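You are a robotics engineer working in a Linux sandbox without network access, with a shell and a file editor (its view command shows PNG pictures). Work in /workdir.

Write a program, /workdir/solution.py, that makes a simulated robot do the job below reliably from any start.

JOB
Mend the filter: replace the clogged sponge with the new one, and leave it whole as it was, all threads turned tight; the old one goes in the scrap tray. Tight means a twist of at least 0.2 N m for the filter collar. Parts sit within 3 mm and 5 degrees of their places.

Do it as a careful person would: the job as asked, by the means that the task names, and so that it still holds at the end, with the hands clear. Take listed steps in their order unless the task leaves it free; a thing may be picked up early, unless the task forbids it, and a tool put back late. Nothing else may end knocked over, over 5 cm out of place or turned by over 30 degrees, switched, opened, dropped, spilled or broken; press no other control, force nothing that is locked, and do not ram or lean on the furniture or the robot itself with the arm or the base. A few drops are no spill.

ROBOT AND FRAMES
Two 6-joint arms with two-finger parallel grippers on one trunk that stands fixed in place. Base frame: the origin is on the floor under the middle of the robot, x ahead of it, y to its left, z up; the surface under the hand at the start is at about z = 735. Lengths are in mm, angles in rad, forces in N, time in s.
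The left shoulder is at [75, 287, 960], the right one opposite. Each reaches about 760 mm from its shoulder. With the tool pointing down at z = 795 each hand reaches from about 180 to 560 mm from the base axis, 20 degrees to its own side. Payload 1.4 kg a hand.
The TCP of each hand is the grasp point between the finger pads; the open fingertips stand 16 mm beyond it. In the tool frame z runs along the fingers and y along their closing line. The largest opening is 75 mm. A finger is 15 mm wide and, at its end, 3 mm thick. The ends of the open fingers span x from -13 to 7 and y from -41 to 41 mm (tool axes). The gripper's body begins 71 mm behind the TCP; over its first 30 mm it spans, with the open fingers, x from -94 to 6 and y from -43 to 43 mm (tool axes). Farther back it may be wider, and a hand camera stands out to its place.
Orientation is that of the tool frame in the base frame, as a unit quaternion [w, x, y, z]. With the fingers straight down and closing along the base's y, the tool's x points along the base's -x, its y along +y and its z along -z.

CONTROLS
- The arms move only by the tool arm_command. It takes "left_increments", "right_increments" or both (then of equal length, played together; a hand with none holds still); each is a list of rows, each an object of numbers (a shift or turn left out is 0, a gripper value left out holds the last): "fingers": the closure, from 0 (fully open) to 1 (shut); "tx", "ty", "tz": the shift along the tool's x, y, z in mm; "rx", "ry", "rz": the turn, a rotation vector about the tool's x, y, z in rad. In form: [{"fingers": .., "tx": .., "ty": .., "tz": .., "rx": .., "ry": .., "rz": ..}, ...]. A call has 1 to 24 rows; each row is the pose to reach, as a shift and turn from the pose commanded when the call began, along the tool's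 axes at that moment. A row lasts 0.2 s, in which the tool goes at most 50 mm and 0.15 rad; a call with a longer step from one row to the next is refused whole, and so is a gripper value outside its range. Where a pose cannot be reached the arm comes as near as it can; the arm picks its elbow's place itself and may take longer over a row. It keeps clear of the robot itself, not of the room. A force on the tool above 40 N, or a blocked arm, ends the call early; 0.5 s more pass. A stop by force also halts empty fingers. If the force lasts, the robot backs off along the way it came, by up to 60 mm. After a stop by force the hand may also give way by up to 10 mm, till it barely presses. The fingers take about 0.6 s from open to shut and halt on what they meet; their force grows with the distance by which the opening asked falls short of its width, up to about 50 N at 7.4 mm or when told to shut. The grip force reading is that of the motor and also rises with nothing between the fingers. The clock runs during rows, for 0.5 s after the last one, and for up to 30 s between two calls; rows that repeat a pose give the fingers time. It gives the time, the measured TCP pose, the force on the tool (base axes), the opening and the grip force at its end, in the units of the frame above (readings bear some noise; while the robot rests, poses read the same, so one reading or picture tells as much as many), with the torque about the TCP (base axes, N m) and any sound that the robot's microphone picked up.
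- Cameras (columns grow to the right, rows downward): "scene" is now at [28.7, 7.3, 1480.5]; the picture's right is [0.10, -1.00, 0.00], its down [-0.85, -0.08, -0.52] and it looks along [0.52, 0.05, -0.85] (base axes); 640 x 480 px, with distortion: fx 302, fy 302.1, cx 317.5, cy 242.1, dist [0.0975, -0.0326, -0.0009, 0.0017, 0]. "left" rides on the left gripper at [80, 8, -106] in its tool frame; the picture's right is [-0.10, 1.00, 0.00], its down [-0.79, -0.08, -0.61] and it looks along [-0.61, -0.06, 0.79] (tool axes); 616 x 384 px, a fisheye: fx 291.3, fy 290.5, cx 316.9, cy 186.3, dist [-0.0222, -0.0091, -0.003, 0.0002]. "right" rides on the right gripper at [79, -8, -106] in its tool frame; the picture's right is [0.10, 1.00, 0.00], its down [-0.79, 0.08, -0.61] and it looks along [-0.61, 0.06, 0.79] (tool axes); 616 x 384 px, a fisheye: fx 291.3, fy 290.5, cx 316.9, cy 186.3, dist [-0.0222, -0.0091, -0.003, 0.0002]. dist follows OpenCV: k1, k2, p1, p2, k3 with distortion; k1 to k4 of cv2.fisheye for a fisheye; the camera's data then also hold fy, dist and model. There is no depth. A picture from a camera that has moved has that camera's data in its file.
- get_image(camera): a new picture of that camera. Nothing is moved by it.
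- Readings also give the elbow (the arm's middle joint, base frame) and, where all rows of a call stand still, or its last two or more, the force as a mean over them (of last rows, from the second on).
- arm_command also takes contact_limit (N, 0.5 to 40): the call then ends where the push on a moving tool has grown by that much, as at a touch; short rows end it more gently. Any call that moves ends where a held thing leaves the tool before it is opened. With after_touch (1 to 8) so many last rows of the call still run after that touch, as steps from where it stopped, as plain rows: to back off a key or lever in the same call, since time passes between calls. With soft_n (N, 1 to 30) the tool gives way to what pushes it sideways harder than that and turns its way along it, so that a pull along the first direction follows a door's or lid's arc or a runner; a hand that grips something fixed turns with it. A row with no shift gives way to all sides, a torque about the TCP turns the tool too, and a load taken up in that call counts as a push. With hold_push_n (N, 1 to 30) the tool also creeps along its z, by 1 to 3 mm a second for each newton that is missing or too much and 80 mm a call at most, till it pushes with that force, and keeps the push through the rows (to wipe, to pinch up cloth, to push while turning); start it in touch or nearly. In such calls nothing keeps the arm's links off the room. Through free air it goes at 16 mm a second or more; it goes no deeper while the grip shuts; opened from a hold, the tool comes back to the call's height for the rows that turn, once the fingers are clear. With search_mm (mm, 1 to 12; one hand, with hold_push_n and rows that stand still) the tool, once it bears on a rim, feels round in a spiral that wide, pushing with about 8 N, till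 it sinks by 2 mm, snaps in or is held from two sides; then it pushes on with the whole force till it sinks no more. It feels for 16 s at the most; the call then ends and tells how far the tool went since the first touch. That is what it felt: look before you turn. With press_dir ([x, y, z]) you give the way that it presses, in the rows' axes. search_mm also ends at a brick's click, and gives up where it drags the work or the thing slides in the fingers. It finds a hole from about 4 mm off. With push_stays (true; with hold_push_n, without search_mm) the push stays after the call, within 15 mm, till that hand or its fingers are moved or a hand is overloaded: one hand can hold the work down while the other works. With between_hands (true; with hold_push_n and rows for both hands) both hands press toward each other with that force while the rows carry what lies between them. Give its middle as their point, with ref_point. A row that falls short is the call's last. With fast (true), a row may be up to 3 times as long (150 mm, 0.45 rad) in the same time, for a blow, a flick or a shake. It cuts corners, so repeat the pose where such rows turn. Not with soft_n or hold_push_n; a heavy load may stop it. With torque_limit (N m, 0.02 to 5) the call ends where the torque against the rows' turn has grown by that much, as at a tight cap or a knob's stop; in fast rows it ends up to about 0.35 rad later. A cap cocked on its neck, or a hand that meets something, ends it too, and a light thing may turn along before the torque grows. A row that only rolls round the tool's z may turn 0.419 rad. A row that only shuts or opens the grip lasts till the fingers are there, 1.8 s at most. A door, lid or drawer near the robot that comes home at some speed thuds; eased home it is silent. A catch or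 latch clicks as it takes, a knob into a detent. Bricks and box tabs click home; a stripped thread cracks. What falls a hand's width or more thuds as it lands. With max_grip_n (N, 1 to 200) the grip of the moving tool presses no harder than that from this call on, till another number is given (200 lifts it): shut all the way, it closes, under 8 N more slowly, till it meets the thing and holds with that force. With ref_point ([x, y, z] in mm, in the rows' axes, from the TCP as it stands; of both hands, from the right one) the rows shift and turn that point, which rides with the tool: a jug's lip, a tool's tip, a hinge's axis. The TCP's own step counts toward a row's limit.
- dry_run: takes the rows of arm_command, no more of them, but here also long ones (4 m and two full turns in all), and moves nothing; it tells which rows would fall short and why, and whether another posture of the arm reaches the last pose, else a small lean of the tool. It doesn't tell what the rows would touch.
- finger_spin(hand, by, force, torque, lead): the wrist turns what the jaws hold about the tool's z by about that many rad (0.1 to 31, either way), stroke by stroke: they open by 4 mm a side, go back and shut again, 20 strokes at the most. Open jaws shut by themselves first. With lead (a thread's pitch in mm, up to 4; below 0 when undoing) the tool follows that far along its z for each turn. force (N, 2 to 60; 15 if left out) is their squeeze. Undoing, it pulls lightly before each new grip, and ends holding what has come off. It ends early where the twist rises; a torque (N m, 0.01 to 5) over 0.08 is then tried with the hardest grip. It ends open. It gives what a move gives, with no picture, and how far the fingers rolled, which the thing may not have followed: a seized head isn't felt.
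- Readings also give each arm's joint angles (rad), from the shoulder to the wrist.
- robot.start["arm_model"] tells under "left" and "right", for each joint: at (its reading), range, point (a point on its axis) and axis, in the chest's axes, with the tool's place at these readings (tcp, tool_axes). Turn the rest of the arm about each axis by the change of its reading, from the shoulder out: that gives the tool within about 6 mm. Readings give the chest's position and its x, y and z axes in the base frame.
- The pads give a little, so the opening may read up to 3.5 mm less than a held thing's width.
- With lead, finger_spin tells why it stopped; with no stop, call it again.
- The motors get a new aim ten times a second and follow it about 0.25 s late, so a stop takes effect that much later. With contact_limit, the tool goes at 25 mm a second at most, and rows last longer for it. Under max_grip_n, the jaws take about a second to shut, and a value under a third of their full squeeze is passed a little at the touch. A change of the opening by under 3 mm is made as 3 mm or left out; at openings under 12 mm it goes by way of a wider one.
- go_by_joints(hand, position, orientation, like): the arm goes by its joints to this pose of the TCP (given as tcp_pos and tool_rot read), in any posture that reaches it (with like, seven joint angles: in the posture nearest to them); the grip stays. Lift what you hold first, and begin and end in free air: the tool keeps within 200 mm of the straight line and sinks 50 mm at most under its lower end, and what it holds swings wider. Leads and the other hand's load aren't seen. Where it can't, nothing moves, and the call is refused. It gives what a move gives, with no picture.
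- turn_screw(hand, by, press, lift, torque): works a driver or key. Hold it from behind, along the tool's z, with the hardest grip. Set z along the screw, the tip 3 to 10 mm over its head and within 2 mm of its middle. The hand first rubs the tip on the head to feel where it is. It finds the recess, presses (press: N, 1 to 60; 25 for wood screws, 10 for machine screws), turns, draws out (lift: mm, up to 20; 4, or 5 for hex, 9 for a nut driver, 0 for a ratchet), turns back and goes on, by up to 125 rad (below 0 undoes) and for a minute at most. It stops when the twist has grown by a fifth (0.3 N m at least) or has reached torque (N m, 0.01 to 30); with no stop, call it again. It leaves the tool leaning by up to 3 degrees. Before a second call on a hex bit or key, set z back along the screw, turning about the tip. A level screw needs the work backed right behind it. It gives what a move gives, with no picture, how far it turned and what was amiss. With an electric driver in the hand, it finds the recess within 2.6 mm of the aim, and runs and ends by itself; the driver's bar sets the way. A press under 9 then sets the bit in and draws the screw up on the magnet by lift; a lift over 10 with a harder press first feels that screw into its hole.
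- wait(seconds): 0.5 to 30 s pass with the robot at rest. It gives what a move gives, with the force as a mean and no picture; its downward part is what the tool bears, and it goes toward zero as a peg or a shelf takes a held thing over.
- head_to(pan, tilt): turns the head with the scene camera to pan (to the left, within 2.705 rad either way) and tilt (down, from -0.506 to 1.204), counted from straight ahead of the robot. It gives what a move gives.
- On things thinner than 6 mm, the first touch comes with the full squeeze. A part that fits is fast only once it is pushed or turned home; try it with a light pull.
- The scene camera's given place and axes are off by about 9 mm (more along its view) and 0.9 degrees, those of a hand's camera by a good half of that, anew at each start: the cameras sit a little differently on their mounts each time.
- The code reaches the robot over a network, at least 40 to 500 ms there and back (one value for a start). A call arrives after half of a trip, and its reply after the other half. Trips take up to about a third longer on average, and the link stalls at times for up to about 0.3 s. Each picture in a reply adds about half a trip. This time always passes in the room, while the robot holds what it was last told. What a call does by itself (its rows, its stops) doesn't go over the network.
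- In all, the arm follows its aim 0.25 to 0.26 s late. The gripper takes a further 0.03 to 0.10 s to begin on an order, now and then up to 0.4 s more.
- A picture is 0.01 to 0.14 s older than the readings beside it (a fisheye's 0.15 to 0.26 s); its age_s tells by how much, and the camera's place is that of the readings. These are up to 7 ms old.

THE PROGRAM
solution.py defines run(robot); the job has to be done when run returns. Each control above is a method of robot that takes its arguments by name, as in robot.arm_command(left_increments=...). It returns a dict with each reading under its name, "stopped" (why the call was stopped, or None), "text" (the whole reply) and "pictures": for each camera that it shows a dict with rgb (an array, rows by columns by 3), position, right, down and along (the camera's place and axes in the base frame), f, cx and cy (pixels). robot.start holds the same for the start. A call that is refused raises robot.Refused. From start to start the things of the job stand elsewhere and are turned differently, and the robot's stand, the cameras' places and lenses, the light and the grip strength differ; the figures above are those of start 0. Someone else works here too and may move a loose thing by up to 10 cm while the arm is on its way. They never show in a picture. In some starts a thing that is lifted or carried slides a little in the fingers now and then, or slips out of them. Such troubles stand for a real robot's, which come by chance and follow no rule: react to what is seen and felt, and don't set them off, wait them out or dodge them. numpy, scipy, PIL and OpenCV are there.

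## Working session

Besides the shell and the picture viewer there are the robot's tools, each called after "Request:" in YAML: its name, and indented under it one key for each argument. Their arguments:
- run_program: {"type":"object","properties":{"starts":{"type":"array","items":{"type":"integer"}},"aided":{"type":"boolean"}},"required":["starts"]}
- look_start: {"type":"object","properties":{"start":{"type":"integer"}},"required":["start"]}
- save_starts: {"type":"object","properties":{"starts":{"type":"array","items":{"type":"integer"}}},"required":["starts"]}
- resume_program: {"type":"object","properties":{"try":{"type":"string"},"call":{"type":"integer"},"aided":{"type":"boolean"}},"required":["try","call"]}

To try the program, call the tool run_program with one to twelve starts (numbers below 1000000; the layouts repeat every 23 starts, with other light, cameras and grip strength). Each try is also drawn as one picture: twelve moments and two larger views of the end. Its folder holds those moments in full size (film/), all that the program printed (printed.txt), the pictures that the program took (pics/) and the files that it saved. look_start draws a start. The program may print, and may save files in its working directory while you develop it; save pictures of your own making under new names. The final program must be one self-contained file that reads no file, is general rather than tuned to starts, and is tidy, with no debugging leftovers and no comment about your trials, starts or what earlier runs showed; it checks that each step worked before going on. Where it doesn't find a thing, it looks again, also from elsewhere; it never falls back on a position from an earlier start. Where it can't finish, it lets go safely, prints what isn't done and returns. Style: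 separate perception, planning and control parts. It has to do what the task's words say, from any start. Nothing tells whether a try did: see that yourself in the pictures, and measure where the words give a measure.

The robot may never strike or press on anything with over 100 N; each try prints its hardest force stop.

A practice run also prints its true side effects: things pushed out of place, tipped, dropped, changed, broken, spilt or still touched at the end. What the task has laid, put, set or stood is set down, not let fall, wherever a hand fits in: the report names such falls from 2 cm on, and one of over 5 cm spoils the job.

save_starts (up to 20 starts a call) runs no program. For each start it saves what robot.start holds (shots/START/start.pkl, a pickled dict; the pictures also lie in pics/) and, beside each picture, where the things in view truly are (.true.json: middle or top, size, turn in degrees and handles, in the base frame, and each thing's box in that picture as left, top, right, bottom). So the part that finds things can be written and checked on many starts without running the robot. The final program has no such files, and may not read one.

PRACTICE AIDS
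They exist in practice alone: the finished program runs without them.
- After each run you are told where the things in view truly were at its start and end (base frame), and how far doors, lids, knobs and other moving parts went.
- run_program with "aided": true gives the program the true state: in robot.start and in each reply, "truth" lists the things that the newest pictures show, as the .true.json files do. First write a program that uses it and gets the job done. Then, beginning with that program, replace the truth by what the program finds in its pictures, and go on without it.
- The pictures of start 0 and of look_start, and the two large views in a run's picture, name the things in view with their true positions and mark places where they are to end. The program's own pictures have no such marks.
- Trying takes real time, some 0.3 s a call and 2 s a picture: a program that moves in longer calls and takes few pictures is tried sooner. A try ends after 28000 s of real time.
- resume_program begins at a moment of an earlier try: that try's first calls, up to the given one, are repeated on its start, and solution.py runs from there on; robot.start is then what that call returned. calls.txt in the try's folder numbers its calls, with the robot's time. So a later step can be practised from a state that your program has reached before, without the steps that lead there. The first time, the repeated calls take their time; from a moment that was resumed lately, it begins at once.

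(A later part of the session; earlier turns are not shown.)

View /workdir/tmp/m.png

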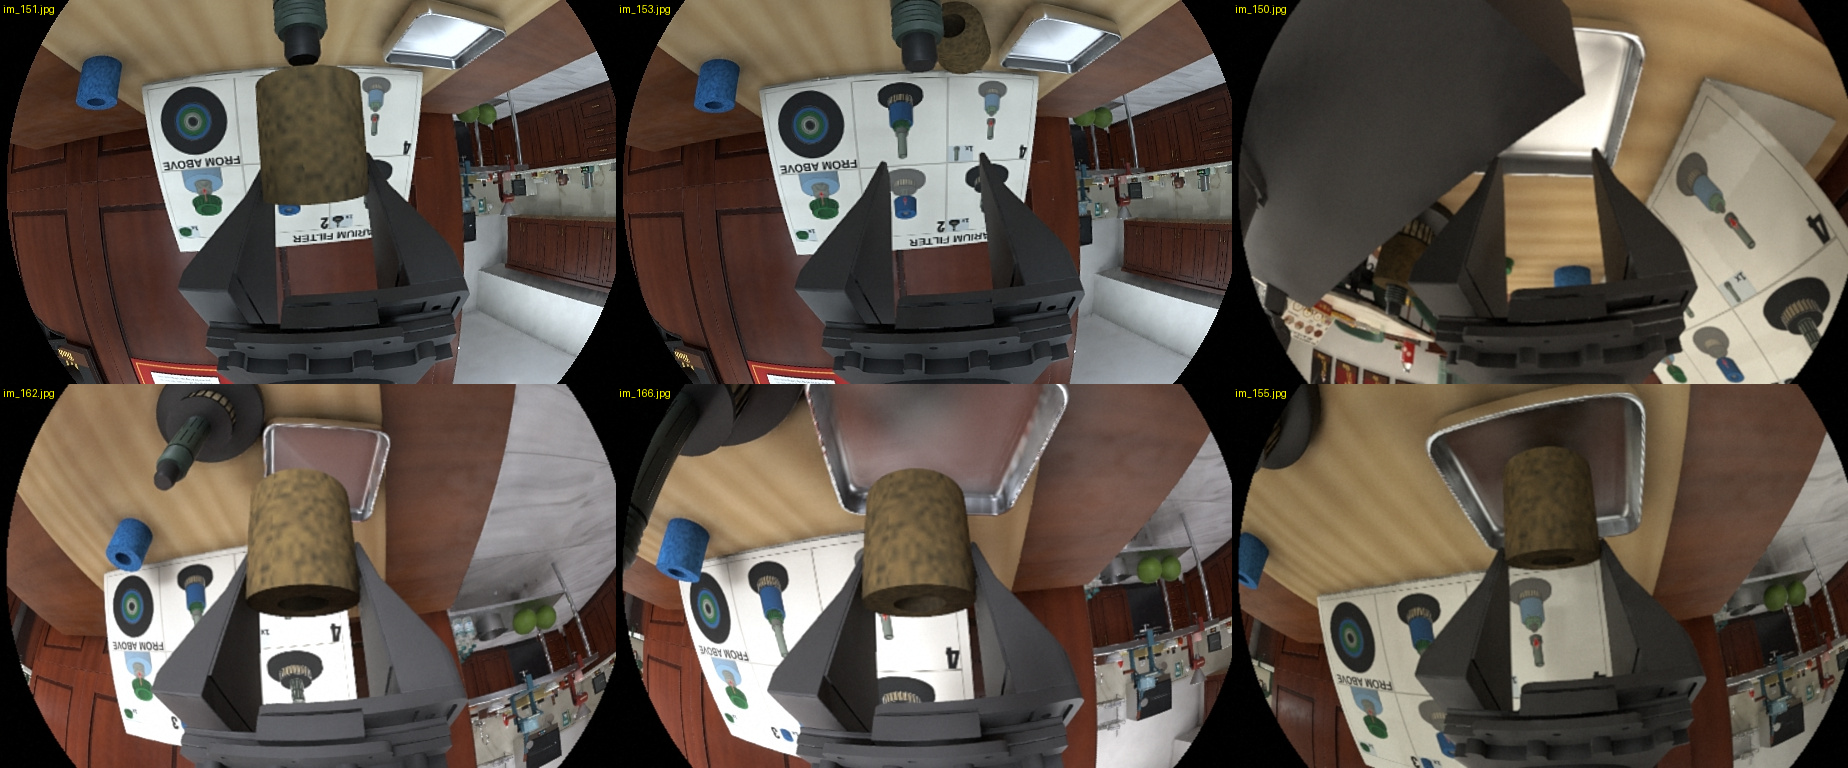

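```bash
cd /workdir && ls && wc -l src/* && cat src/a_*.py src/b_*.py
```

```text
__pycache__
an1.py
an2.py
an3.py
an4.py
an5.py
an6.py
an7.py
an8.py
build.py
dev.py
devlib.py
e1.py
e2.py
ed.py
exp1.py
expbase.py
harness.py
kin.py
lg.py
mock.py
mont.py
old
pics
py
runs
sh.sh
shapefit.py
shots
solution.py
src
start0
tmp
x1.py
z.py
  136 src/a_geometry.py
  316 src/b_vision.py
   90 src/c_gripper.py
  223 src/d_parts.py
  343 src/e_planning.py
  253 src/f_arm.py
  286 src/g_handling.py
  397 src/h_job.py
 2044 total
"""Mends the aquarium filter: swaps its clogged sponge for the new one and puts it together again."""

import itertools
import re

import cv2
import numpy as np
from scipy.ndimage import gaussian_filter1d, uniform_filter1d
from scipy.spatial import ConvexHull
from scipy.spatial.distance import cdist
from scipy.spatial.transform import Rotation

# =============================================================================
# Geometry
# =============================================================================

UP = np.array([0.0, 0.0, 1.0])


def unit(v):
    v = np.asarray(v, float)
    return v / (np.linalg.norm(v, axis=-1, keepdims=True) + 1e-12)


def norm(v):
    return float(np.linalg.norm(v))


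def turn(vector):
    return cv2.Rodrigues(np.array(vector, float))[0]


def rotvec(matrix):
    return Rotation.from_matrix(matrix).as_rotvec()


def angle_between(a, b):
    return float(np.arctan2(norm(np.cross(a, b)), np.dot(a, b)))


def swing(a, b):
    """The smallest rotation that takes direction a to direction b."""
    return turn(unit(np.cross(a, b)) * angle_between(a, b))


def heading(yaw):
    return np.array([np.cos(yaw), np.sin(yaw), 0.0])


def bearing(v):
    return float(np.arctan2(v[1], v[0]))


def level(v):
    """The horizontal part of v."""
    return np.asarray(v, float) * (1, 1, 0)


def plane_grid(half_x, half_y, step):
    x, y = np.meshgrid(np.arange(-(half_x // step), half_x // step + 1), np.arange(-(half_y // step), half_y // step + 1))
    return step * np.column_stack([x.ravel(), y.ravel(), np.zeros(x.size)])


class Pose:
    """A rigid frame: origin p, and axes as the columns of R."""

    def __init__(self, p=(0.0, 0.0, 0.0), R=None):
        self.p = np.array(p, float)
        self.R = np.eye(3) if R is None else np.array(R, float)

    @staticmethod
    def along(p, axis):
        return Pose(p, swing(UP, unit(axis)))

    @staticmethod
    def upright(p, yaw=0.0):
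        return Pose(p, turn(UP * yaw))

    @property
    def axis(self):
        return self.R[:, 2]

    def __mul__(self, other):
        return Pose(self.p + self.R @ other.p, self.R @ other.R)

    def inverse(self):
        return Pose(-self.R.T @ self.p, self.R.T)

    def apply(self, points):
        return np.asarray(points, float) @ self.R.T + self.p

    def local(self, points):
        return (np.asarray(points, float) - self.p) @ self.R

    def shifted(self, offset):
        return Pose(self.p + offset, self.R)

    def raised(self, height):
        """The frame moved along its own z."""
        return self.shifted(self.axis * height)

    def turned(self, rotation, about):
        return Pose(about + rotation @ (self.p - about), rotation @ self.R)

    def laid_on(self, other):
        """The frame moved onto another one's origin and z axis, with as little spin as can be."""
        return Pose(other.p, swing(self.axis, other.axis) @ self.R)

    def toward(self, other, share):
        return Pose(self.p + share * (other.p - self.p), self.R @ turn(share * rotvec(self.R.T @ other.R)))

    def gap(self, other):
        """Distance (mm) and angle (rad) to another pose."""
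        return norm(other.p - self.p), norm(rotvec(self.R.T @ other.R))


def box_distance(local, half):
    """Distance from points to a box round the origin; below zero inside it."""
    out = np.abs(local) - half
    return np.linalg.norm(np.maximum(out, 0), axis=1) + np.minimum(out.max(axis=1), 0)


class Box:
    """A solid that can hide things from a camera and be in an arm's way."""

    def __init__(self, pose, half):
        self.pose, self.half = pose, np.array(half, float)

    def hits(self, origin, rays):
        start, local = self.pose.local(origin), rays @ self.pose.R + 1e-9
        ends = np.array([(side * self.half - start) / local for side in (-1, 1)])
        enter, leave = ends.min(axis=0).max(axis=1), ends.max(axis=0).min(axis=1)
        return np.where((enter <= leave) & (enter > 0), enter, np.inf), None

    def distance(self, points):
        return box_distance(self.pose.local(points), self.half)


# =============================================================================
# Perception: pictures, colours and outline fitting
# =============================================================================

# Mean and spread of (red/green, blue/green, brightness) in logs, after balancing on the work board.
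COLOURS = {
    "board": ((0.18, -0.32, -0.05), (0.04, 0.07, 0.25)),
    "green": ((-0.70, -0.45, -0.55), (0.30, 0.20, 0.45)),
    "blue": ((-0.56, 0.37, -0.45), (0.28, 0.15, 0.50)),
    "brown": ((0.19, -0.45, -0.85), (0.07, 0.14, 0.35)),
    "dark": ((0.02, -0.03, -1.05), (0.08, 0.10, 0.45)),
    "pale": ((-0.02, -0.09, -0.08), (0.055, 0.065, 0.35)),
}
CLUTTER = 0.04  # likelihood of a pixel being none of these
PROBE_DEPTH = 4.5  # colours are compared this far inside and outside an outline


class View:
    """A picture with its camera: projection both ways and per-pixel colour classes."""

    def __init__(self, picture, pose=None, gripper=None):
        self.rgb = np.asarray(picture["rgb"]).astype(np.float32)
        self.height, self.width = self.rgb.shape[:2]
        self.focal = np.array([picture["f"], picture.get("fy", picture["f"])], float)
        self.centre = np.array([picture["cx"], picture["cy"]], float)
        self.dist = np.asarray(picture.get("dist", np.zeros(5)), float)
        self.fisheye = picture.get("model") == "fisheye"
        axes = np.column_stack([picture["right"], picture["down"], picture["along"]])
        self.pose = pose or Pose(picture["position"], axes)
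        self.gripper = gripper
        self._balance()
        self._shares = self._clear = None

    def _balance(self):
        logs = np.log(cv2.GaussianBlur(self.rgb, (0, 0), 0.7) + 8.0)
        tone = np.dstack([logs[..., 0] - logs[..., 1], logs[..., 2] - logs[..., 1], logs[..., 1]])
        sample = tone[::3, ::3].reshape(-1, 3)
        board = np.array([0.19, -0.33, np.log(140.0)])
        for _ in range(6):
            near = (np.abs(sample - board) < (0.08, 0.09, 0.6)).all(axis=1)
            if near.sum() < 150:
                break
            board = np.median(sample[near], axis=0)
        self.tone = (tone - board + (0.18, -0.32, 0.0)).astype(np.float32)
        self.colour = (self.rgb / np.exp(board[2])).astype(np.float32)

    def share(self, name):
        """Per pixel, the probability that it shows this colour."""
        if self._shares is None:
            likely = {key: np.exp(-0.5 * (((self.tone - np.float32(mean)) / np.float32(spread)) ** 2).sum(axis=2))
                      for key, (mean, spread) in COLOURS.items()}
            total = sum(likely.values()) + CLUTTER
            self._shares = {key: (value / total).astype(np.float32) for key, value in likely.items()}
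        return self._shares[name]

    def clear(self):
        """Per pixel, 1 where it shows the room and 0 on the gripper or the lens's border."""
        if self._clear is None:
            grid = np.stack(np.meshgrid(np.arange(1.5, self.width, 4), np.arange(1.5, self.height, 4)), axis=-1)
            free = self.shows(grid, 0.0)
            if self.gripper:
                free &= np.isinf(self.gripper.hits(self.pose.p, self.rays(grid.reshape(-1, 2)))[0]).reshape(free.shape)
            self._clear = cv2.resize(free.astype(np.float32), (self.width, self.height))
        return self._clear

    def _bend(self, theta):
        k, t2 = self.dist, theta ** 2
        return theta * (1 + t2 * (k[0] + t2 * (k[1] + t2 * (k[2] + t2 * k[3]))))

    def _distort(self, xy):
        k1, k2, p1, p2, k3 = self.dist
        x, y = xy[..., 0], xy[..., 1]
        r2 = np.minimum(x * x + y * y, 3.0)
        gain = 1 + r2 * (k1 + r2 * (k2 + r2 * k3))
        return np.stack([x * gain + 2 * p1 * x * y + p2 * (r2 + 2 * x * x),
                         y * gain + p1 * (r2 + 2 * y * y) + 2 * p2 * x * y], axis=-1)

    def project(self, points):
        local = self.pose.local(points)
        if self.fisheye:
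            radial = np.hypot(local[..., 0], local[..., 1]) + 1e-9
            theta = np.minimum(np.arctan2(radial, local[..., 2]), 1.5)
            flat = local[..., :2] * (self._bend(theta) / radial)[..., None]
        else:
            flat = self._distort(local[..., :2] / np.maximum(local[..., 2:], 1.0))
        return flat * self.focal + self.centre

    def rays(self, pixels):
        flat = (np.asarray(pixels, float) - self.centre) / self.focal
        if self.fisheye:
            bent = np.linalg.norm(flat, axis=-1) + 1e-9
            theta = bent.copy()
            for _ in range(6):
                theta = np.minimum(theta + bent - self._bend(theta), 1.5)
            local = np.concatenate([flat * (np.sin(theta) / bent)[..., None], np.cos(theta)[..., None]], axis=-1)
        else:
            xy = flat.copy()
            for _ in range(8):
                xy += flat - self._distort(xy)
            local = unit(np.concatenate([xy, np.ones_like(xy[..., :1])], axis=-1))
        return local @ self.pose.R.T

    def open_to(self, points, solids):
        """For each point, whether none of the solids stands before it."""
        depth = np.linalg.norm(points - self.pose.p, axis=1)
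        return np.all([depth > 0] + [solid.hits(self.pose.p, unit(points - self.pose.p))[0] > depth
                                     for solid in solids], axis=0)

    def shows(self, pixels, margin=4.0):
        pixels = np.asarray(pixels)
        inside = ((pixels > margin) & (pixels < (self.width - 1 - margin, self.height - 1 - margin))).all(axis=-1)
        if self.fisheye:
            inside &= np.linalg.norm(pixels - self.centre, axis=-1) < 292 - margin
        return inside

    @staticmethod
    def sample(image, pixels):
        """The image at a table of pixels; zero outside it."""
        pixels = np.clip(pixels, -9, 9999).astype(np.float32)
        return np.concatenate([cv2.remap(image, part[..., 0], part[..., 1], cv2.INTER_LINEAR)
                               for part in np.array_split(pixels, len(pixels) // 30000 + 1)])


class Edges:
    """Edge evidence along the normals of a predicted outline; the normals point outward."""

    STEP = 0.5

    def __init__(self, view, pixels, normals, colours, reach):
        self.pixels, self.normals = pixels, normals
        pad = 8
        count = int(reach / self.STEP) + pad
        offsets = np.arange(-count, count + 1) * self.STEP
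        lines = pixels[:, None] + normals[:, None] * offsets[None, :, None]
        tangents = normals[:, None, ::-1] * (1, -1)
        profile = sum(view.sample(view.colour, lines + shift * tangents) for shift in (-1.2, 0, 1.2)) / 3
        slope = gaussian_filter1d(profile, 1.3, axis=1, order=1) / self.STEP
        level = uniform_filter1d(profile.mean(axis=2), 11, axis=1) + 0.3
        grey = slope.mean(axis=2, keepdims=True)
        strength = np.sqrt(grey[..., 0] ** 2 + 2.0 * ((slope - grey) ** 2).sum(axis=2)) / level
        own = np.zeros(strength.shape, np.float32)
        for name in set(colours):
            rows = colours == name
            own[rows] = view.sample(view.share(name), lines[rows])
        own = uniform_filter1d(own, 5, axis=1)
        inner, outer = np.roll(own, 5, axis=1), np.roll(own, -5, axis=1)
        before, after = np.roll(strength, 1, axis=1), np.roll(strength, -1, axis=1)
        peak = (strength >= before) & (strength > after)
        contrast = strength ** 2 / (strength ** 2 + 0.035 ** 2)
        weight = peak * contrast * (0.1 + 0.9 * inner) * (1.0 - 0.9 * outer)
        shift = 0.5 * (before - after) / np.minimum(before - 2 * strength + after, -1e-9)
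        weight[:, :pad] = weight[:, -pad:] = 0
        best = np.argsort(-weight, axis=1)[:, :6]
        self.weight = np.take_along_axis(weight, best, axis=1)
        self.offset = offsets[best] + self.STEP * np.clip(np.take_along_axis(shift, best, axis=1), -1, 1)

    def match(self, pixels, blur):
        """For the outline moved to these pixels: the way to its edges, and the belief in each."""
        at = ((pixels - self.pixels) * self.normals).sum(axis=-1)
        miss = self.offset - at[..., None]
        near = self.weight * np.exp(-0.5 * (miss / blur) ** 2)
        total = near.sum(axis=-1)
        return (near * miss).sum(axis=-1) / (total + 1e-9), total / (total + 0.12)


def cylinder_hits(origin, rays, radius, low, high):
    """Distance along each ray to an upright cylinder round the z axis (inf for a miss)."""
    a = rays[:, 0] ** 2 + rays[:, 1] ** 2 + 1e-12
    b = rays[:, 0] * origin[0] + rays[:, 1] * origin[1]
    root = b * b - a * (origin[0] ** 2 + origin[1] ** 2 - radius ** 2)
    half = np.sqrt(np.maximum(root, 0))
    rise = np.where(np.abs(rays[:, 2]) < 1e-9, 1e-9, rays[:, 2])
    t0, t1 = (low - origin[2]) / rise, (high - origin[2]) / rise
    enter = np.maximum((-b - half) / a, np.minimum(t0, t1))
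    leave = np.minimum((-b + half) / a, np.maximum(t0, t1))
    return np.where((root > 0) & (enter <= leave) & (enter > 0), enter, np.inf)


class Body:
    """A stack of cylinders (radius, bottom, top, colour) on one axis, at a pose; it may be squashed along its y."""

    def __init__(self, shape, pose, squash=1.0):
        self.shape, self.pose = list(shape), pose
        self.scale = np.array([1.0, squash, 1.0])
        self.match = 0.0  # how well its colours were found in a picture
        self.quality = 0.0  # how much of its outline was
        self.seen_height = 0.0  # the mean height of that outline

    @property
    def radius(self):
        return max(radius for radius, _, _, _ in self.shape)

    @property
    def height(self):
        return max(high for _, _, high, _ in self.shape)

    @property
    def middle(self):
        return self.pose.apply(UP * self.height / 2)

    def distance(self, points):
        local = self.pose.local(points)
        radial = np.hypot(local[:, 0], local[:, 1])
        return np.min([box_distance(np.column_stack([radial, local[:, 2] - (low + high) / 2]), (radius, (high - low) / 2))
                       for radius, low, high, _ in self.shape], axis=0)

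    def hits(self, origin, rays):
        """Distance to the body along each ray, and the index of the cylinder that is met."""
        start, local = self.pose.local(origin) / self.scale, rays @ self.pose.R / self.scale
        depths = np.array([cylinder_hits(start, local, r, low, high) for r, low, high, _ in self.shape])
        return depths.min(axis=0), depths.argmin(axis=0)

    def _contours(self, eye, spacing):
        """Rims and flanks as seen from eye: points, tangents, points inside and cylinder indices."""
        found = []
        for index, (radius, low, high, _) in enumerate(self.shape):
            angles = np.linspace(0, 2 * np.pi, max(12, int(2 * np.pi * radius / spacing)), endpoint=False)
            ring = np.column_stack([np.cos(angles), np.sin(angles), 0 * angles])
            facing = (ring[:, :2] * (eye[:2] - radius * ring[:, :2])).sum(axis=1) > 0
            for level, open_face in ((low, eye[2] < low), (high, eye[2] > high)):
                rim = ring[(facing != open_face) | (high - low < 0.5)]
                points = rim * radius + UP * level
                found.append((points, np.cross(UP, rim), 0.9 * rim * radius + UP * (0.9 * level + 0.05 * (low + high)),
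                              np.full(len(rim), index)))
            distance = np.hypot(eye[0], eye[1])
            if distance > 1.1 * radius and high - low > spacing:
                levels = np.arange(low + spacing / 2, high, spacing)[:, None] * UP
                for side in (-1, 1):
                    flank = radius * heading(np.arctan2(eye[1], eye[0]) + side * np.arccos(radius / distance))
                    found.append((levels + flank, 0 * levels + UP, levels + 0.9 * flank, np.full(len(levels), index)))
        return [np.concatenate(column) for column in zip(*found)]

    def outline(self, view, others=(), masked=True):
        """Visible colour borders: points in the body's frame, their image normals and inner colours."""
        eye = self.pose.local(view.pose.p)
        *vectors, index = self._contours(eye / self.scale, max(1.5, norm(eye) / 110))
        points, tangents, inside = np.array(vectors) * self.scale
        pixels = view.project(self.pose.apply(points))
        normals = unit(view.project(self.pose.apply(points + 0.1 * tangents)) - pixels)[:, ::-1] * (1, -1)
        normals *= np.sign(((pixels - view.project(self.pose.apply(inside))) * normals).sum(axis=1))[:, None]
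        colours = np.array([part[3] for part in self.shape])
        depth = np.linalg.norm(points - eye, axis=1)
        inner_rays, outer_rays = view.rays(pixels - 1.5 * normals), view.rays(pixels + 1.5 * normals)
        inner_depth, inner = self.hits(view.pose.p, inner_rays)
        outer_depth, outer = self.hits(view.pose.p, outer_rays)
        keep = view.shows(pixels) & np.isfinite(inner_depth) & (inner == index)
        keep &= np.isinf(outer_depth) | ((colours[outer] != colours[index]) & (outer_depth > depth - 4))
        gripper = view.gripper if masked else None
        for other in list(others) + ([gripper] if gripper else []):
            for rays in (inner_rays, outer_rays):
                keep &= other.hits(view.pose.p, rays)[0] > depth
        if gripper:
            keep &= (colours[index] != "dark") | np.isinf(gripper.hits(view.pose.p, outer_rays)[0])
        return points[keep], normals[keep], colours[index][keep]

    def seek(self, view, shifts, others=()):
        """Move the body by the one of these shifts that puts it best on its colours in the picture."""
        points, normals, colours = self.outline(view, masked=False)
        self.match = 0.0
        if len(points) < 12 or not len(shifts):
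            return self
        thinned = slice(None, None, len(points) // 90 + 1)
        points, normals, colours = self.pose.apply(points[thinned]), normals[thinned], colours[thinned]
        pixels = view.project(points)
        outward = PROBE_DEPTH * unit(view.rays(pixels + normals) - view.rays(pixels))

        def own_colour(probes, rows):
            found = np.zeros(probes.shape[:2])
            for name in set(colours[rows]):
                columns = colours[rows] == name
                found[:, columns] = view.sample(view.share(name), probes[:, columns])
            return found

        few = slice(None, None, 6)
        rough = view.project((points - outward)[few] + shifts[:, None])
        shifts = shifts[np.argsort(-(own_colour(rough, few) * view.sample(view.clear(), rough)).sum(axis=1))[:900]]
        inner, outer = (view.project(points + side * outward + shifts[:, None]) for side in (-1, 1))
        shown = view.sample(view.clear(), inner) * view.open_to(
            (points - outward + shifts[:, None]).reshape(-1, 3), others).reshape(inner.shape[:2])
        evidence = own_colour(inner, slice(None)) * (1 - 0.9 * own_colour(outer, slice(None)))
        score = (shown * evidence).sum(axis=1) / np.maximum(shown.sum(axis=1), 0.6 * len(points))
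        self.pose, self.match = self.pose.shifted(shifts[score.argmax()]), float(score.max())
        return self

    def fit(self, view, slack, lean, others=()):
        """Move the body onto its outline in the picture.

        slack (mm) and lean (rad) tell how well its place and its axis are known beforehand.
        """
        prior = self.pose
        middle = UP * np.mean([part[2] for part in self.shape])
        scale = view.focal[0] / norm(prior.apply(middle) - view.pose.p)
        reach = float(np.clip(2.0 * slack * scale, 5, 40))
        stiffness = np.diag([slack ** -2] * 3 + [lean ** -2] * 2)
        for blurs in ((reach / 2, reach / 3, reach / 4.5, 2.0), (2.0, 1.5, 1.2), (1.2, 1.0, 0.8)):
            points, normals, colours = self.outline(view, others)
            if len(points) < 12:
                self.quality = 0.0
                return self
            edges = Edges(view, view.project(self.pose.apply(points)), normals, colours, 2 * blurs[0] + 2)
            for blur in np.repeat(blurs, 3):
                placed, pivot = self.pose.apply(points), self.pose.apply(middle)
                pixels = view.project(placed)
                miss, belief = edges.match(pixels, blur)
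                pull = np.column_stack([((view.project(placed + 0.1 * e) - pixels) * normals).sum(axis=1) / 0.1
                                        for e in np.eye(3)])
                tilts = self.pose.R[:, :2]
                jacobian = np.hstack([pull, np.cross(placed - pivot, pull) @ tilts])
                weighted = jacobian.T * belief / max(blur, 1.5) ** 2
                off = np.r_[pivot - prior.apply(middle), np.cross(prior.axis, self.pose.axis) @ tilts]
                step = np.linalg.solve(weighted @ jacobian + stiffness, weighted @ miss - stiffness @ off)
                self.pose = self.pose.turned(turn(tilts @ step[3:]), pivot).shifted(step[:3])
        self.quality, self.seen_height = float(np.sum(belief) / max(len(points), 30)), float(points[:, 2].mean())
        return self
```

```bash
cd /workdir && cat src/c_*.py src/d_*.py
```

```text
# =============================================================================
# Perception: the gripper as its own camera sees it
# =============================================================================

FULL_OPENING = 75.0
TIP_REACH = 16.0  # the fingertips stand this far beyond the TCP
# Outline of a finger from its camera, in tool axes with y from the pad: outer edge, tip, back edge.
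FINGER_OUTLINE = np.array([(6, 18.2, -37.5), (6, 7.1, -11), (6, 2.4, 16), (6, 0, 16), (-8, 0, 16), (-33.8, 0, -21.5)])
FINGER_PIECES = (
    [(x, y, z) for z, back, thick in ((17, -9, 3.4), (-11, -28, 8.2)) for x in (7, back) for y in (-0.7, thick)],
    [(x, y, z) for z, back, thick in ((-11, -28, 8.2), (-45, -52, 23), (-66, -70, 26))
     for x in (7, back) for y in (-0.7, thick)],
)
GRIPPER_BODY = [(x, y, z) for x in (-94, 7) for y in (-43, 43) for z in (-110, -58)]


class Gripper:
    """The fingers and their body as convex pieces, for telling what they hide."""

    def __init__(self, tool, opening):
        self.pose = tool
        pieces = [(np.array(piece, float) + (0, opening / 2, 0)) * (1, side, 1)
                  for piece in FINGER_PIECES for side in (-1, 1)]
        self.planes = [ConvexHull(piece).equations for piece in pieces + [GRIPPER_BODY]]

    def hits(self, origin, rays):
        start, local = self.pose.local(origin), rays @ self.pose.R
        depth = np.full(len(rays), np.inf)
        for planes in self.planes:
            speed = local @ planes[:, :3].T
            speed[np.abs(speed) < 1e-9] = 1e-9
            t = -(planes[:, :3] @ start + planes[:, 3]) / speed
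            enter = np.where(speed < 0, t, -np.inf).max(axis=1)
            leave = np.where(speed > 0, t, np.inf).min(axis=1)
            depth = np.minimum(depth, np.where((enter <= leave) & (enter > 0), enter, np.inf))
        return depth, None


def finger_outline(opening):
    """Points on the outline of both fingers, with tangents that run the same way round each."""
    shares = (np.linspace(0.05, 0.9, 10), np.linspace(0.1, 0.9, 10), (0.4, 0.5, 0.6), (0.3, 0.5, 0.7),
              np.linspace(0.1, 1.0, 12))
    points, tangents = [], []
    for side in (-1, 1):
        corners = (FINGER_OUTLINE + (0, opening / 2, 0)) * (1, side, 1)
        for start, end, along in list(zip(corners, corners[1:], shares))[:5 if opening > 40 else 3]:
            points += [start + share * (end - start) for share in along]
            tangents += [side * unit(end - start)] * len(along)
    return np.array(points), np.array(tangents)


def calibrate_mount(nominal, shots):
    """The camera's true pose on the gripper, from pictures of the fingers: [(picture, opening)].

    Returns the pose and the share of the fingers' outline that was found.
    """
    views = [(View(picture, nominal), *finger_outline(opening)) for picture, opening in shots]

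    def mount(error):
        return Pose(nominal.p + error[:3], turn(error[3:] / 200) @ nominal.R)

    def project(error):
        for view, _, _ in views:
            view.pose = mount(error)
        return [view.project(points) for view, points, _ in views]

    def evidence(error, reach):
        found = []
        for (view, points, tangents), pixels in zip(views, project(error)):
            normals = unit(view.project(points + 0.1 * tangents) - pixels)[:, ::-1] * (-1, 1)
            found.append(Edges(view, pixels, normals, np.full(len(points), "dark"), reach))
        return found

    steps = np.arange(-13.5, 13.6, 1.5)
    grid = np.stack(np.meshgrid(steps, steps, steps), axis=-1).reshape(-1, 3)
    score = np.mean([edges.match(view.project(points[None] - grid[:, None]), 2.0)[1].mean(axis=1)
                     for edges, (view, points, _) in zip(evidence(np.zeros(6), 34), views)], axis=0)
    error = np.r_[grid[np.argmax(score - 0.0003 * (grid ** 2).sum(axis=1))], 0, 0, 0]
    stiffness = np.diag(np.array([4.0, 4.0, 4.0, 1.1, 1.1, 1.1]) ** -2)
    for blur in (2.5, 2.0, 1.5, 1.2, 1.0, 1.0):
        found = evidence(error, 7)
        miss, belief = map(np.concatenate, zip(*[edges.match(edges.pixels, blur) for edges in found]))
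        jacobian = np.column_stack([
            np.concatenate([((pixels - edges.pixels) * edges.normals).sum(axis=1) / 0.1
                            for pixels, edges in zip(project(error + 0.1 * e), found)]) for e in np.eye(6)])
        weighted = jacobian.T * belief
        error += np.linalg.solve(weighted @ jacobian + stiffness, weighted @ miss - stiffness @ error)
    return mount(error), float(belief.mean())


# =============================================================================
# Perception: the things of the job
# =============================================================================

BOARD_Z = 744.0
BOARD_HALF = (310.0, 275.0)
LEAFLET_FACE = Pose((138, 0, 130), turn((0, -1.047, 0)))  # in the board's frame; its x runs up the page
LEAFLET_HALF = (150.0, 210.0)
TRAY_HALF, TRAY_RIM, TRAY_FLOOR = 60.0, 22.0, 4.0

# Shapes as stacks of (radius, bottom, top, colour), from each part's own underside.
FOOT = [(54.6, 0, 10.7, "dark"), (30.4, 10.7, 40, "dark")]
POST = [(12.0, 40, 106, "dark"), (7.5, 106, 122, "dark")]
OLD_SPONGE = [(29, 0, 50, "brown")]
NEW_SPONGE = [(29, 0, 50, "blue")]
COLLAR = [(21.9, -0.7, 14.4, "green")]
TUBE = [(15.6, 0.5, 16.6, "pale"), (11.3, 16.6, 86, "pale")]
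POST_TOP = POST[-1][2]

# The robot's own mounting plate and the mast of its head.
TRUNK = (Box(Pose((31, 0, 760)), (112, 402, 161)), Box(Pose((-10, 0, 1200)), (45, 45, 320)))

GOOD_MATCH, GOOD_FIT = 0.25, 0.42


class Part(Body):
    """A part of the filter. Its pose is None while it is not known where it is."""

    def __init__(self, name, shape, seat, grip_height, grip_width, soft=False):
        super().__init__(shape, None)
        self.name = name
        self.seat = seat  # height of its underside in the finished filter
        self.grip_height, self.grip_width = grip_height, grip_width
        self.soft = soft  # it is squashed to its grip width, not gripped hard

    @property
    def standing(self):
        return self.pose.axis[2] > 0.9

    @property
    def reversible(self):
        return len(self.shape) == 1

    def resting_poses(self, point):
        """The ways in which it can stand or lie on the board at a point."""
        ground = level(point) + UP * BOARD_Z
        slope = (self.shape[-1][0] - self.radius) / (self.height - self.shape[0][2] + 1.0)
        turns = np.arange(0, np.pi if self.reversible else 2 * np.pi, np.pi / 8)
        lying = [Pose.along(ground + UP * self.radius - heading(yaw) * self.height / 2, heading(yaw) + UP * slope)
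                 for yaw in turns]
        return [Pose(ground)] + lying


class Filter(Body):
    """The foot with the parts that sit on it."""

    name, standing = "filter", True

    def __init__(self, parts):
        super().__init__(FOOT, None)
        self.levels = {}
        for part in parts:
            self.add(part, part.seat)

    def add(self, part, height):
        self.levels[part] = height
        self._restack()

    def remove(self, part):
        if part in self.levels:
            part.pose = self.pose.raised(self.levels.pop(part))
            self._restack()

    def without(self, part):
        return Body(self._stack([other for other in self.levels if other is not part]), self.pose)

    def resting_poses(self, point):
        return [Pose(level(point) + UP * BOARD_Z)]

    def _stack(self, parts):
        shape = FOOT + [(radius, low + self.levels[part], high + self.levels[part], colour)
                        for part in parts for radius, low, high, colour in part.shape]
        covered = max(high for _, _, high, _ in shape)
        return shape + [(radius, max(low, covered), high, colour) for radius, low, high, colour in POST
                        if high > covered + 3]

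    def _restack(self):
        self.shape = self._stack(self.levels)


class Scene:
    """What is known of where things are."""

    def __init__(self):
        self.old_sponge = Part("clogged sponge", OLD_SPONGE, 40.0, 36.0, 48.0, soft=True)
        self.new_sponge = Part("new sponge", NEW_SPONGE, 40.0, 36.0, 50.0, soft=True)
        self.collar = Part("collar", COLLAR, 90.0, 19.0, 42.0)
        self.tube = Part("lift tube", TUBE, 108.0, 72.0, 20.0)
        self.parts = (self.old_sponge, self.new_sponge, self.collar, self.tube)
        self.filter = Filter((self.old_sponge, self.collar, self.tube))
        self.board = self.leaflet = self.tray = None
        self.carried = set()

    def place_board(self, pose):
        self.board = pose
        self.leaflet = Box(pose * LEAFLET_FACE.raised(-90), (LEAFLET_HALF[0] + 5, LEAFLET_HALF[1] + 5, 95))

    def place_tray(self, pose):
        self.tray = Box(pose.raised(TRAY_RIM / 2), (TRAY_HALF, TRAY_HALF, TRAY_RIM / 2))

    def pose_of(self, part):
        return self.filter.pose.raised(self.filter.levels[part]) if part in self.filter.levels else part.pose

    def solids(self, *but):
        """All that stands on the board or belongs to the trunk."""
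        loose = [part for part in self.parts if part not in self.filter.levels and part not in self.carried]
        return [solid for solid in (self.filter, self.leaflet, self.tray, *loose, *TRUNK)
                if solid is not None and solid.pose is not None and solid not in but]

    def over_board(self, points, border):
        return (np.abs(self.board.local(points)[:, :2]) < np.add(BOARD_HALF, border)).all(axis=1)

    def floor_points(self, step, border=0.0):
        """Points on the board, and up to border beyond it, where something can stand."""
        points = self.board.apply(plane_grid(BOARD_HALF[0] + border, BOARD_HALF[1] + border, step))
        return points[self.leaflet.distance(points + UP * 10) > 0]


def match_rectangles(view, rectangles, places, yaws, step):
    """The pose on the board's plane at which rectangles best enclose what their images show.

    Each rectangle is (frame, half sizes, image). Returns the pose and its contrast, from 0 to 1.
    """
    along = np.linspace(-0.85, 0.85, 7)
    sides = [(np.column_stack([0 * along + x + y * along, 0 * along + y + x * along, 0 * along]), np.array([x, y, 0]))
             for x, y in ((1, 0), (-1, 0), (0, 1), (0, -1))]
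    size = max(max(half) for _, half, _ in rectangles)

    def contrast(places, yaw, band):
        total = 0.0
        for frame, half, image in rectangles:
            for sign in (-1, 1):
                probes = frame.apply(np.vstack([edge * (*half, 0) + sign * band * out for edge, out in sides]))
                pixels = view.project(probes @ turn(UP * yaw).T + places[:, None])
                total -= sign * (view.sample(image, pixels) * view.sample(view.clear(), pixels)).mean(axis=1)
        return total / len(rectangles)

    while True:
        scores = np.array([contrast(places, yaw, max(step, 7.0)) + contrast(places, yaw, max(2 * step, 12.0))
                           for yaw in yaws]) / 2
        row, column = np.unravel_index(scores.argmax(), scores.shape)
        if step < 3:
            return Pose.upright(places[column], yaws[row]), float(scores.max())
        step /= 2
        places, yaws = places[column] + plane_grid(3 * step, 3 * step, step), yaws[row] + np.arange(-3, 4) * step / size


def find_board(view):
    """The work board with its leaflet, or None."""
    paper = ((view.tone[..., 2] > 0) & (view.tone[..., 1] > -0.2)).astype(np.float32)
    rectangles = [(Pose(), BOARD_HALF, view.share("board")), (LEAFLET_FACE, LEAFLET_HALF, paper)]
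    places = plane_grid(300, 560, 24) + (480, 0, BOARD_Z)
    pose, contrast = match_rectangles(view, rectangles, places, np.arange(-1.5, 1.51, 0.09), 24)
    return pose if contrast > 0.2 else None


def find_tray(view, scene, points):
    """The tray near one of these points and how clearly it shows, or None."""
    others = scene.solids(scene.tray, scene.old_sponge)
    for solid in others:
        points = points[solid.distance(points + UP * 5) > 0.7 * TRAY_HALF]
    points = points[view.open_to(points, [solid for solid in others if isinstance(solid, Box)])]
    if not len(points):
        return None, 0.0
    metal = (1 - view.share("board")) * (1 - view.share("blue")) * (view.tone[..., 2] > -1.0)
    rectangle = (Pose(UP * 0.6 * TRAY_RIM), (TRAY_HALF, TRAY_HALF), metal.astype(np.float32))
    pose, contrast = match_rectangles(view, [rectangle], points, np.arange(0, np.pi / 2, 0.2), 10)
    return (pose if contrast > 0.3 else None), contrast


def find_body(view, shape, poses, shifts, others, slack=12.0, lean=0.06):
    """The shape as it shows near one of these poses, moved by one of the shifts; or None."""
    guesses = sorted((Body(shape, pose).seek(view, shifts, others) for pose in poses), key=lambda body: -body.match)
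    found = [body.fit(view, slack, lean, others).fit(view, 4.0, lean / 2, others)
             for body in guesses[:4] if body.match > max(GOOD_MATCH, 0.7 * guesses[0].match)]
    best = max(found, key=lambda body: body.quality + body.match, default=None)
    return best if best and best.quality > GOOD_FIT else None


def find_anywhere(view, scene, thing):
    """A thing wherever it shows on the board, standing or lying; or None."""
    others = scene.solids(thing, *([] if thing is scene.tube else [scene.tray]))
    points = scene.floor_points(5.0, 50.0)
    points = points[view.shows(view.project(points))]
    if not len(points):
        return None
    centre = points[np.linalg.norm(points - np.median(points, axis=0), axis=1).argmin()]
    rough = Body(thing.shape, Pose(centre)).seek(view, points - centre, others)
    return find_body(view, thing.shape, thing.resting_poses(rough.pose.p), plane_grid(50, 50, 4.0), others, lean=0.1)


def find_held(view, part, pose, opening):
    """A part between the fingers, near the pose at which it was taken; or None."""
    squash = min(1.0, opening / (2 * part.radius)) if part.soft else 1.0
    body = Body(part.shape, pose, squash).fit(view, 2.0, 0.05)
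    if body.quality < 0.55:
        slides = np.arange(-24, 25, 1.5)[:, None] * pose.axis
        for pitch in (0, -0.2, 0.2, -0.4, 0.4):
            slid = Body(part.shape, pose.turned(turn(pose.R[:, 1] * pitch), view.gripper.pose.p), squash)
            if slid.seek(view, slides).fit(view, 2.5, 0.1).quality > body.quality + 0.08:
                body = slid
    return body if body.quality > 0.5 else None


def find_level(view, scene, part, low, high):
    """The height between low and high at which a part shows on the filter's axis, or None."""
    rest = scene.filter.without(part)
    body = Body(part.shape, rest.pose).seek(view, np.arange(low, high + 0.1)[:, None] * rest.pose.axis)
    body.fit(view, 2.0, 0.01, [Body(FOOT, rest.pose)])
    place = rest.pose.local(body.pose.p)
    return float(place[2]) if body.match > GOOD_MATCH and body.quality > GOOD_FIT and norm(place[:2]) < 5 else None
```

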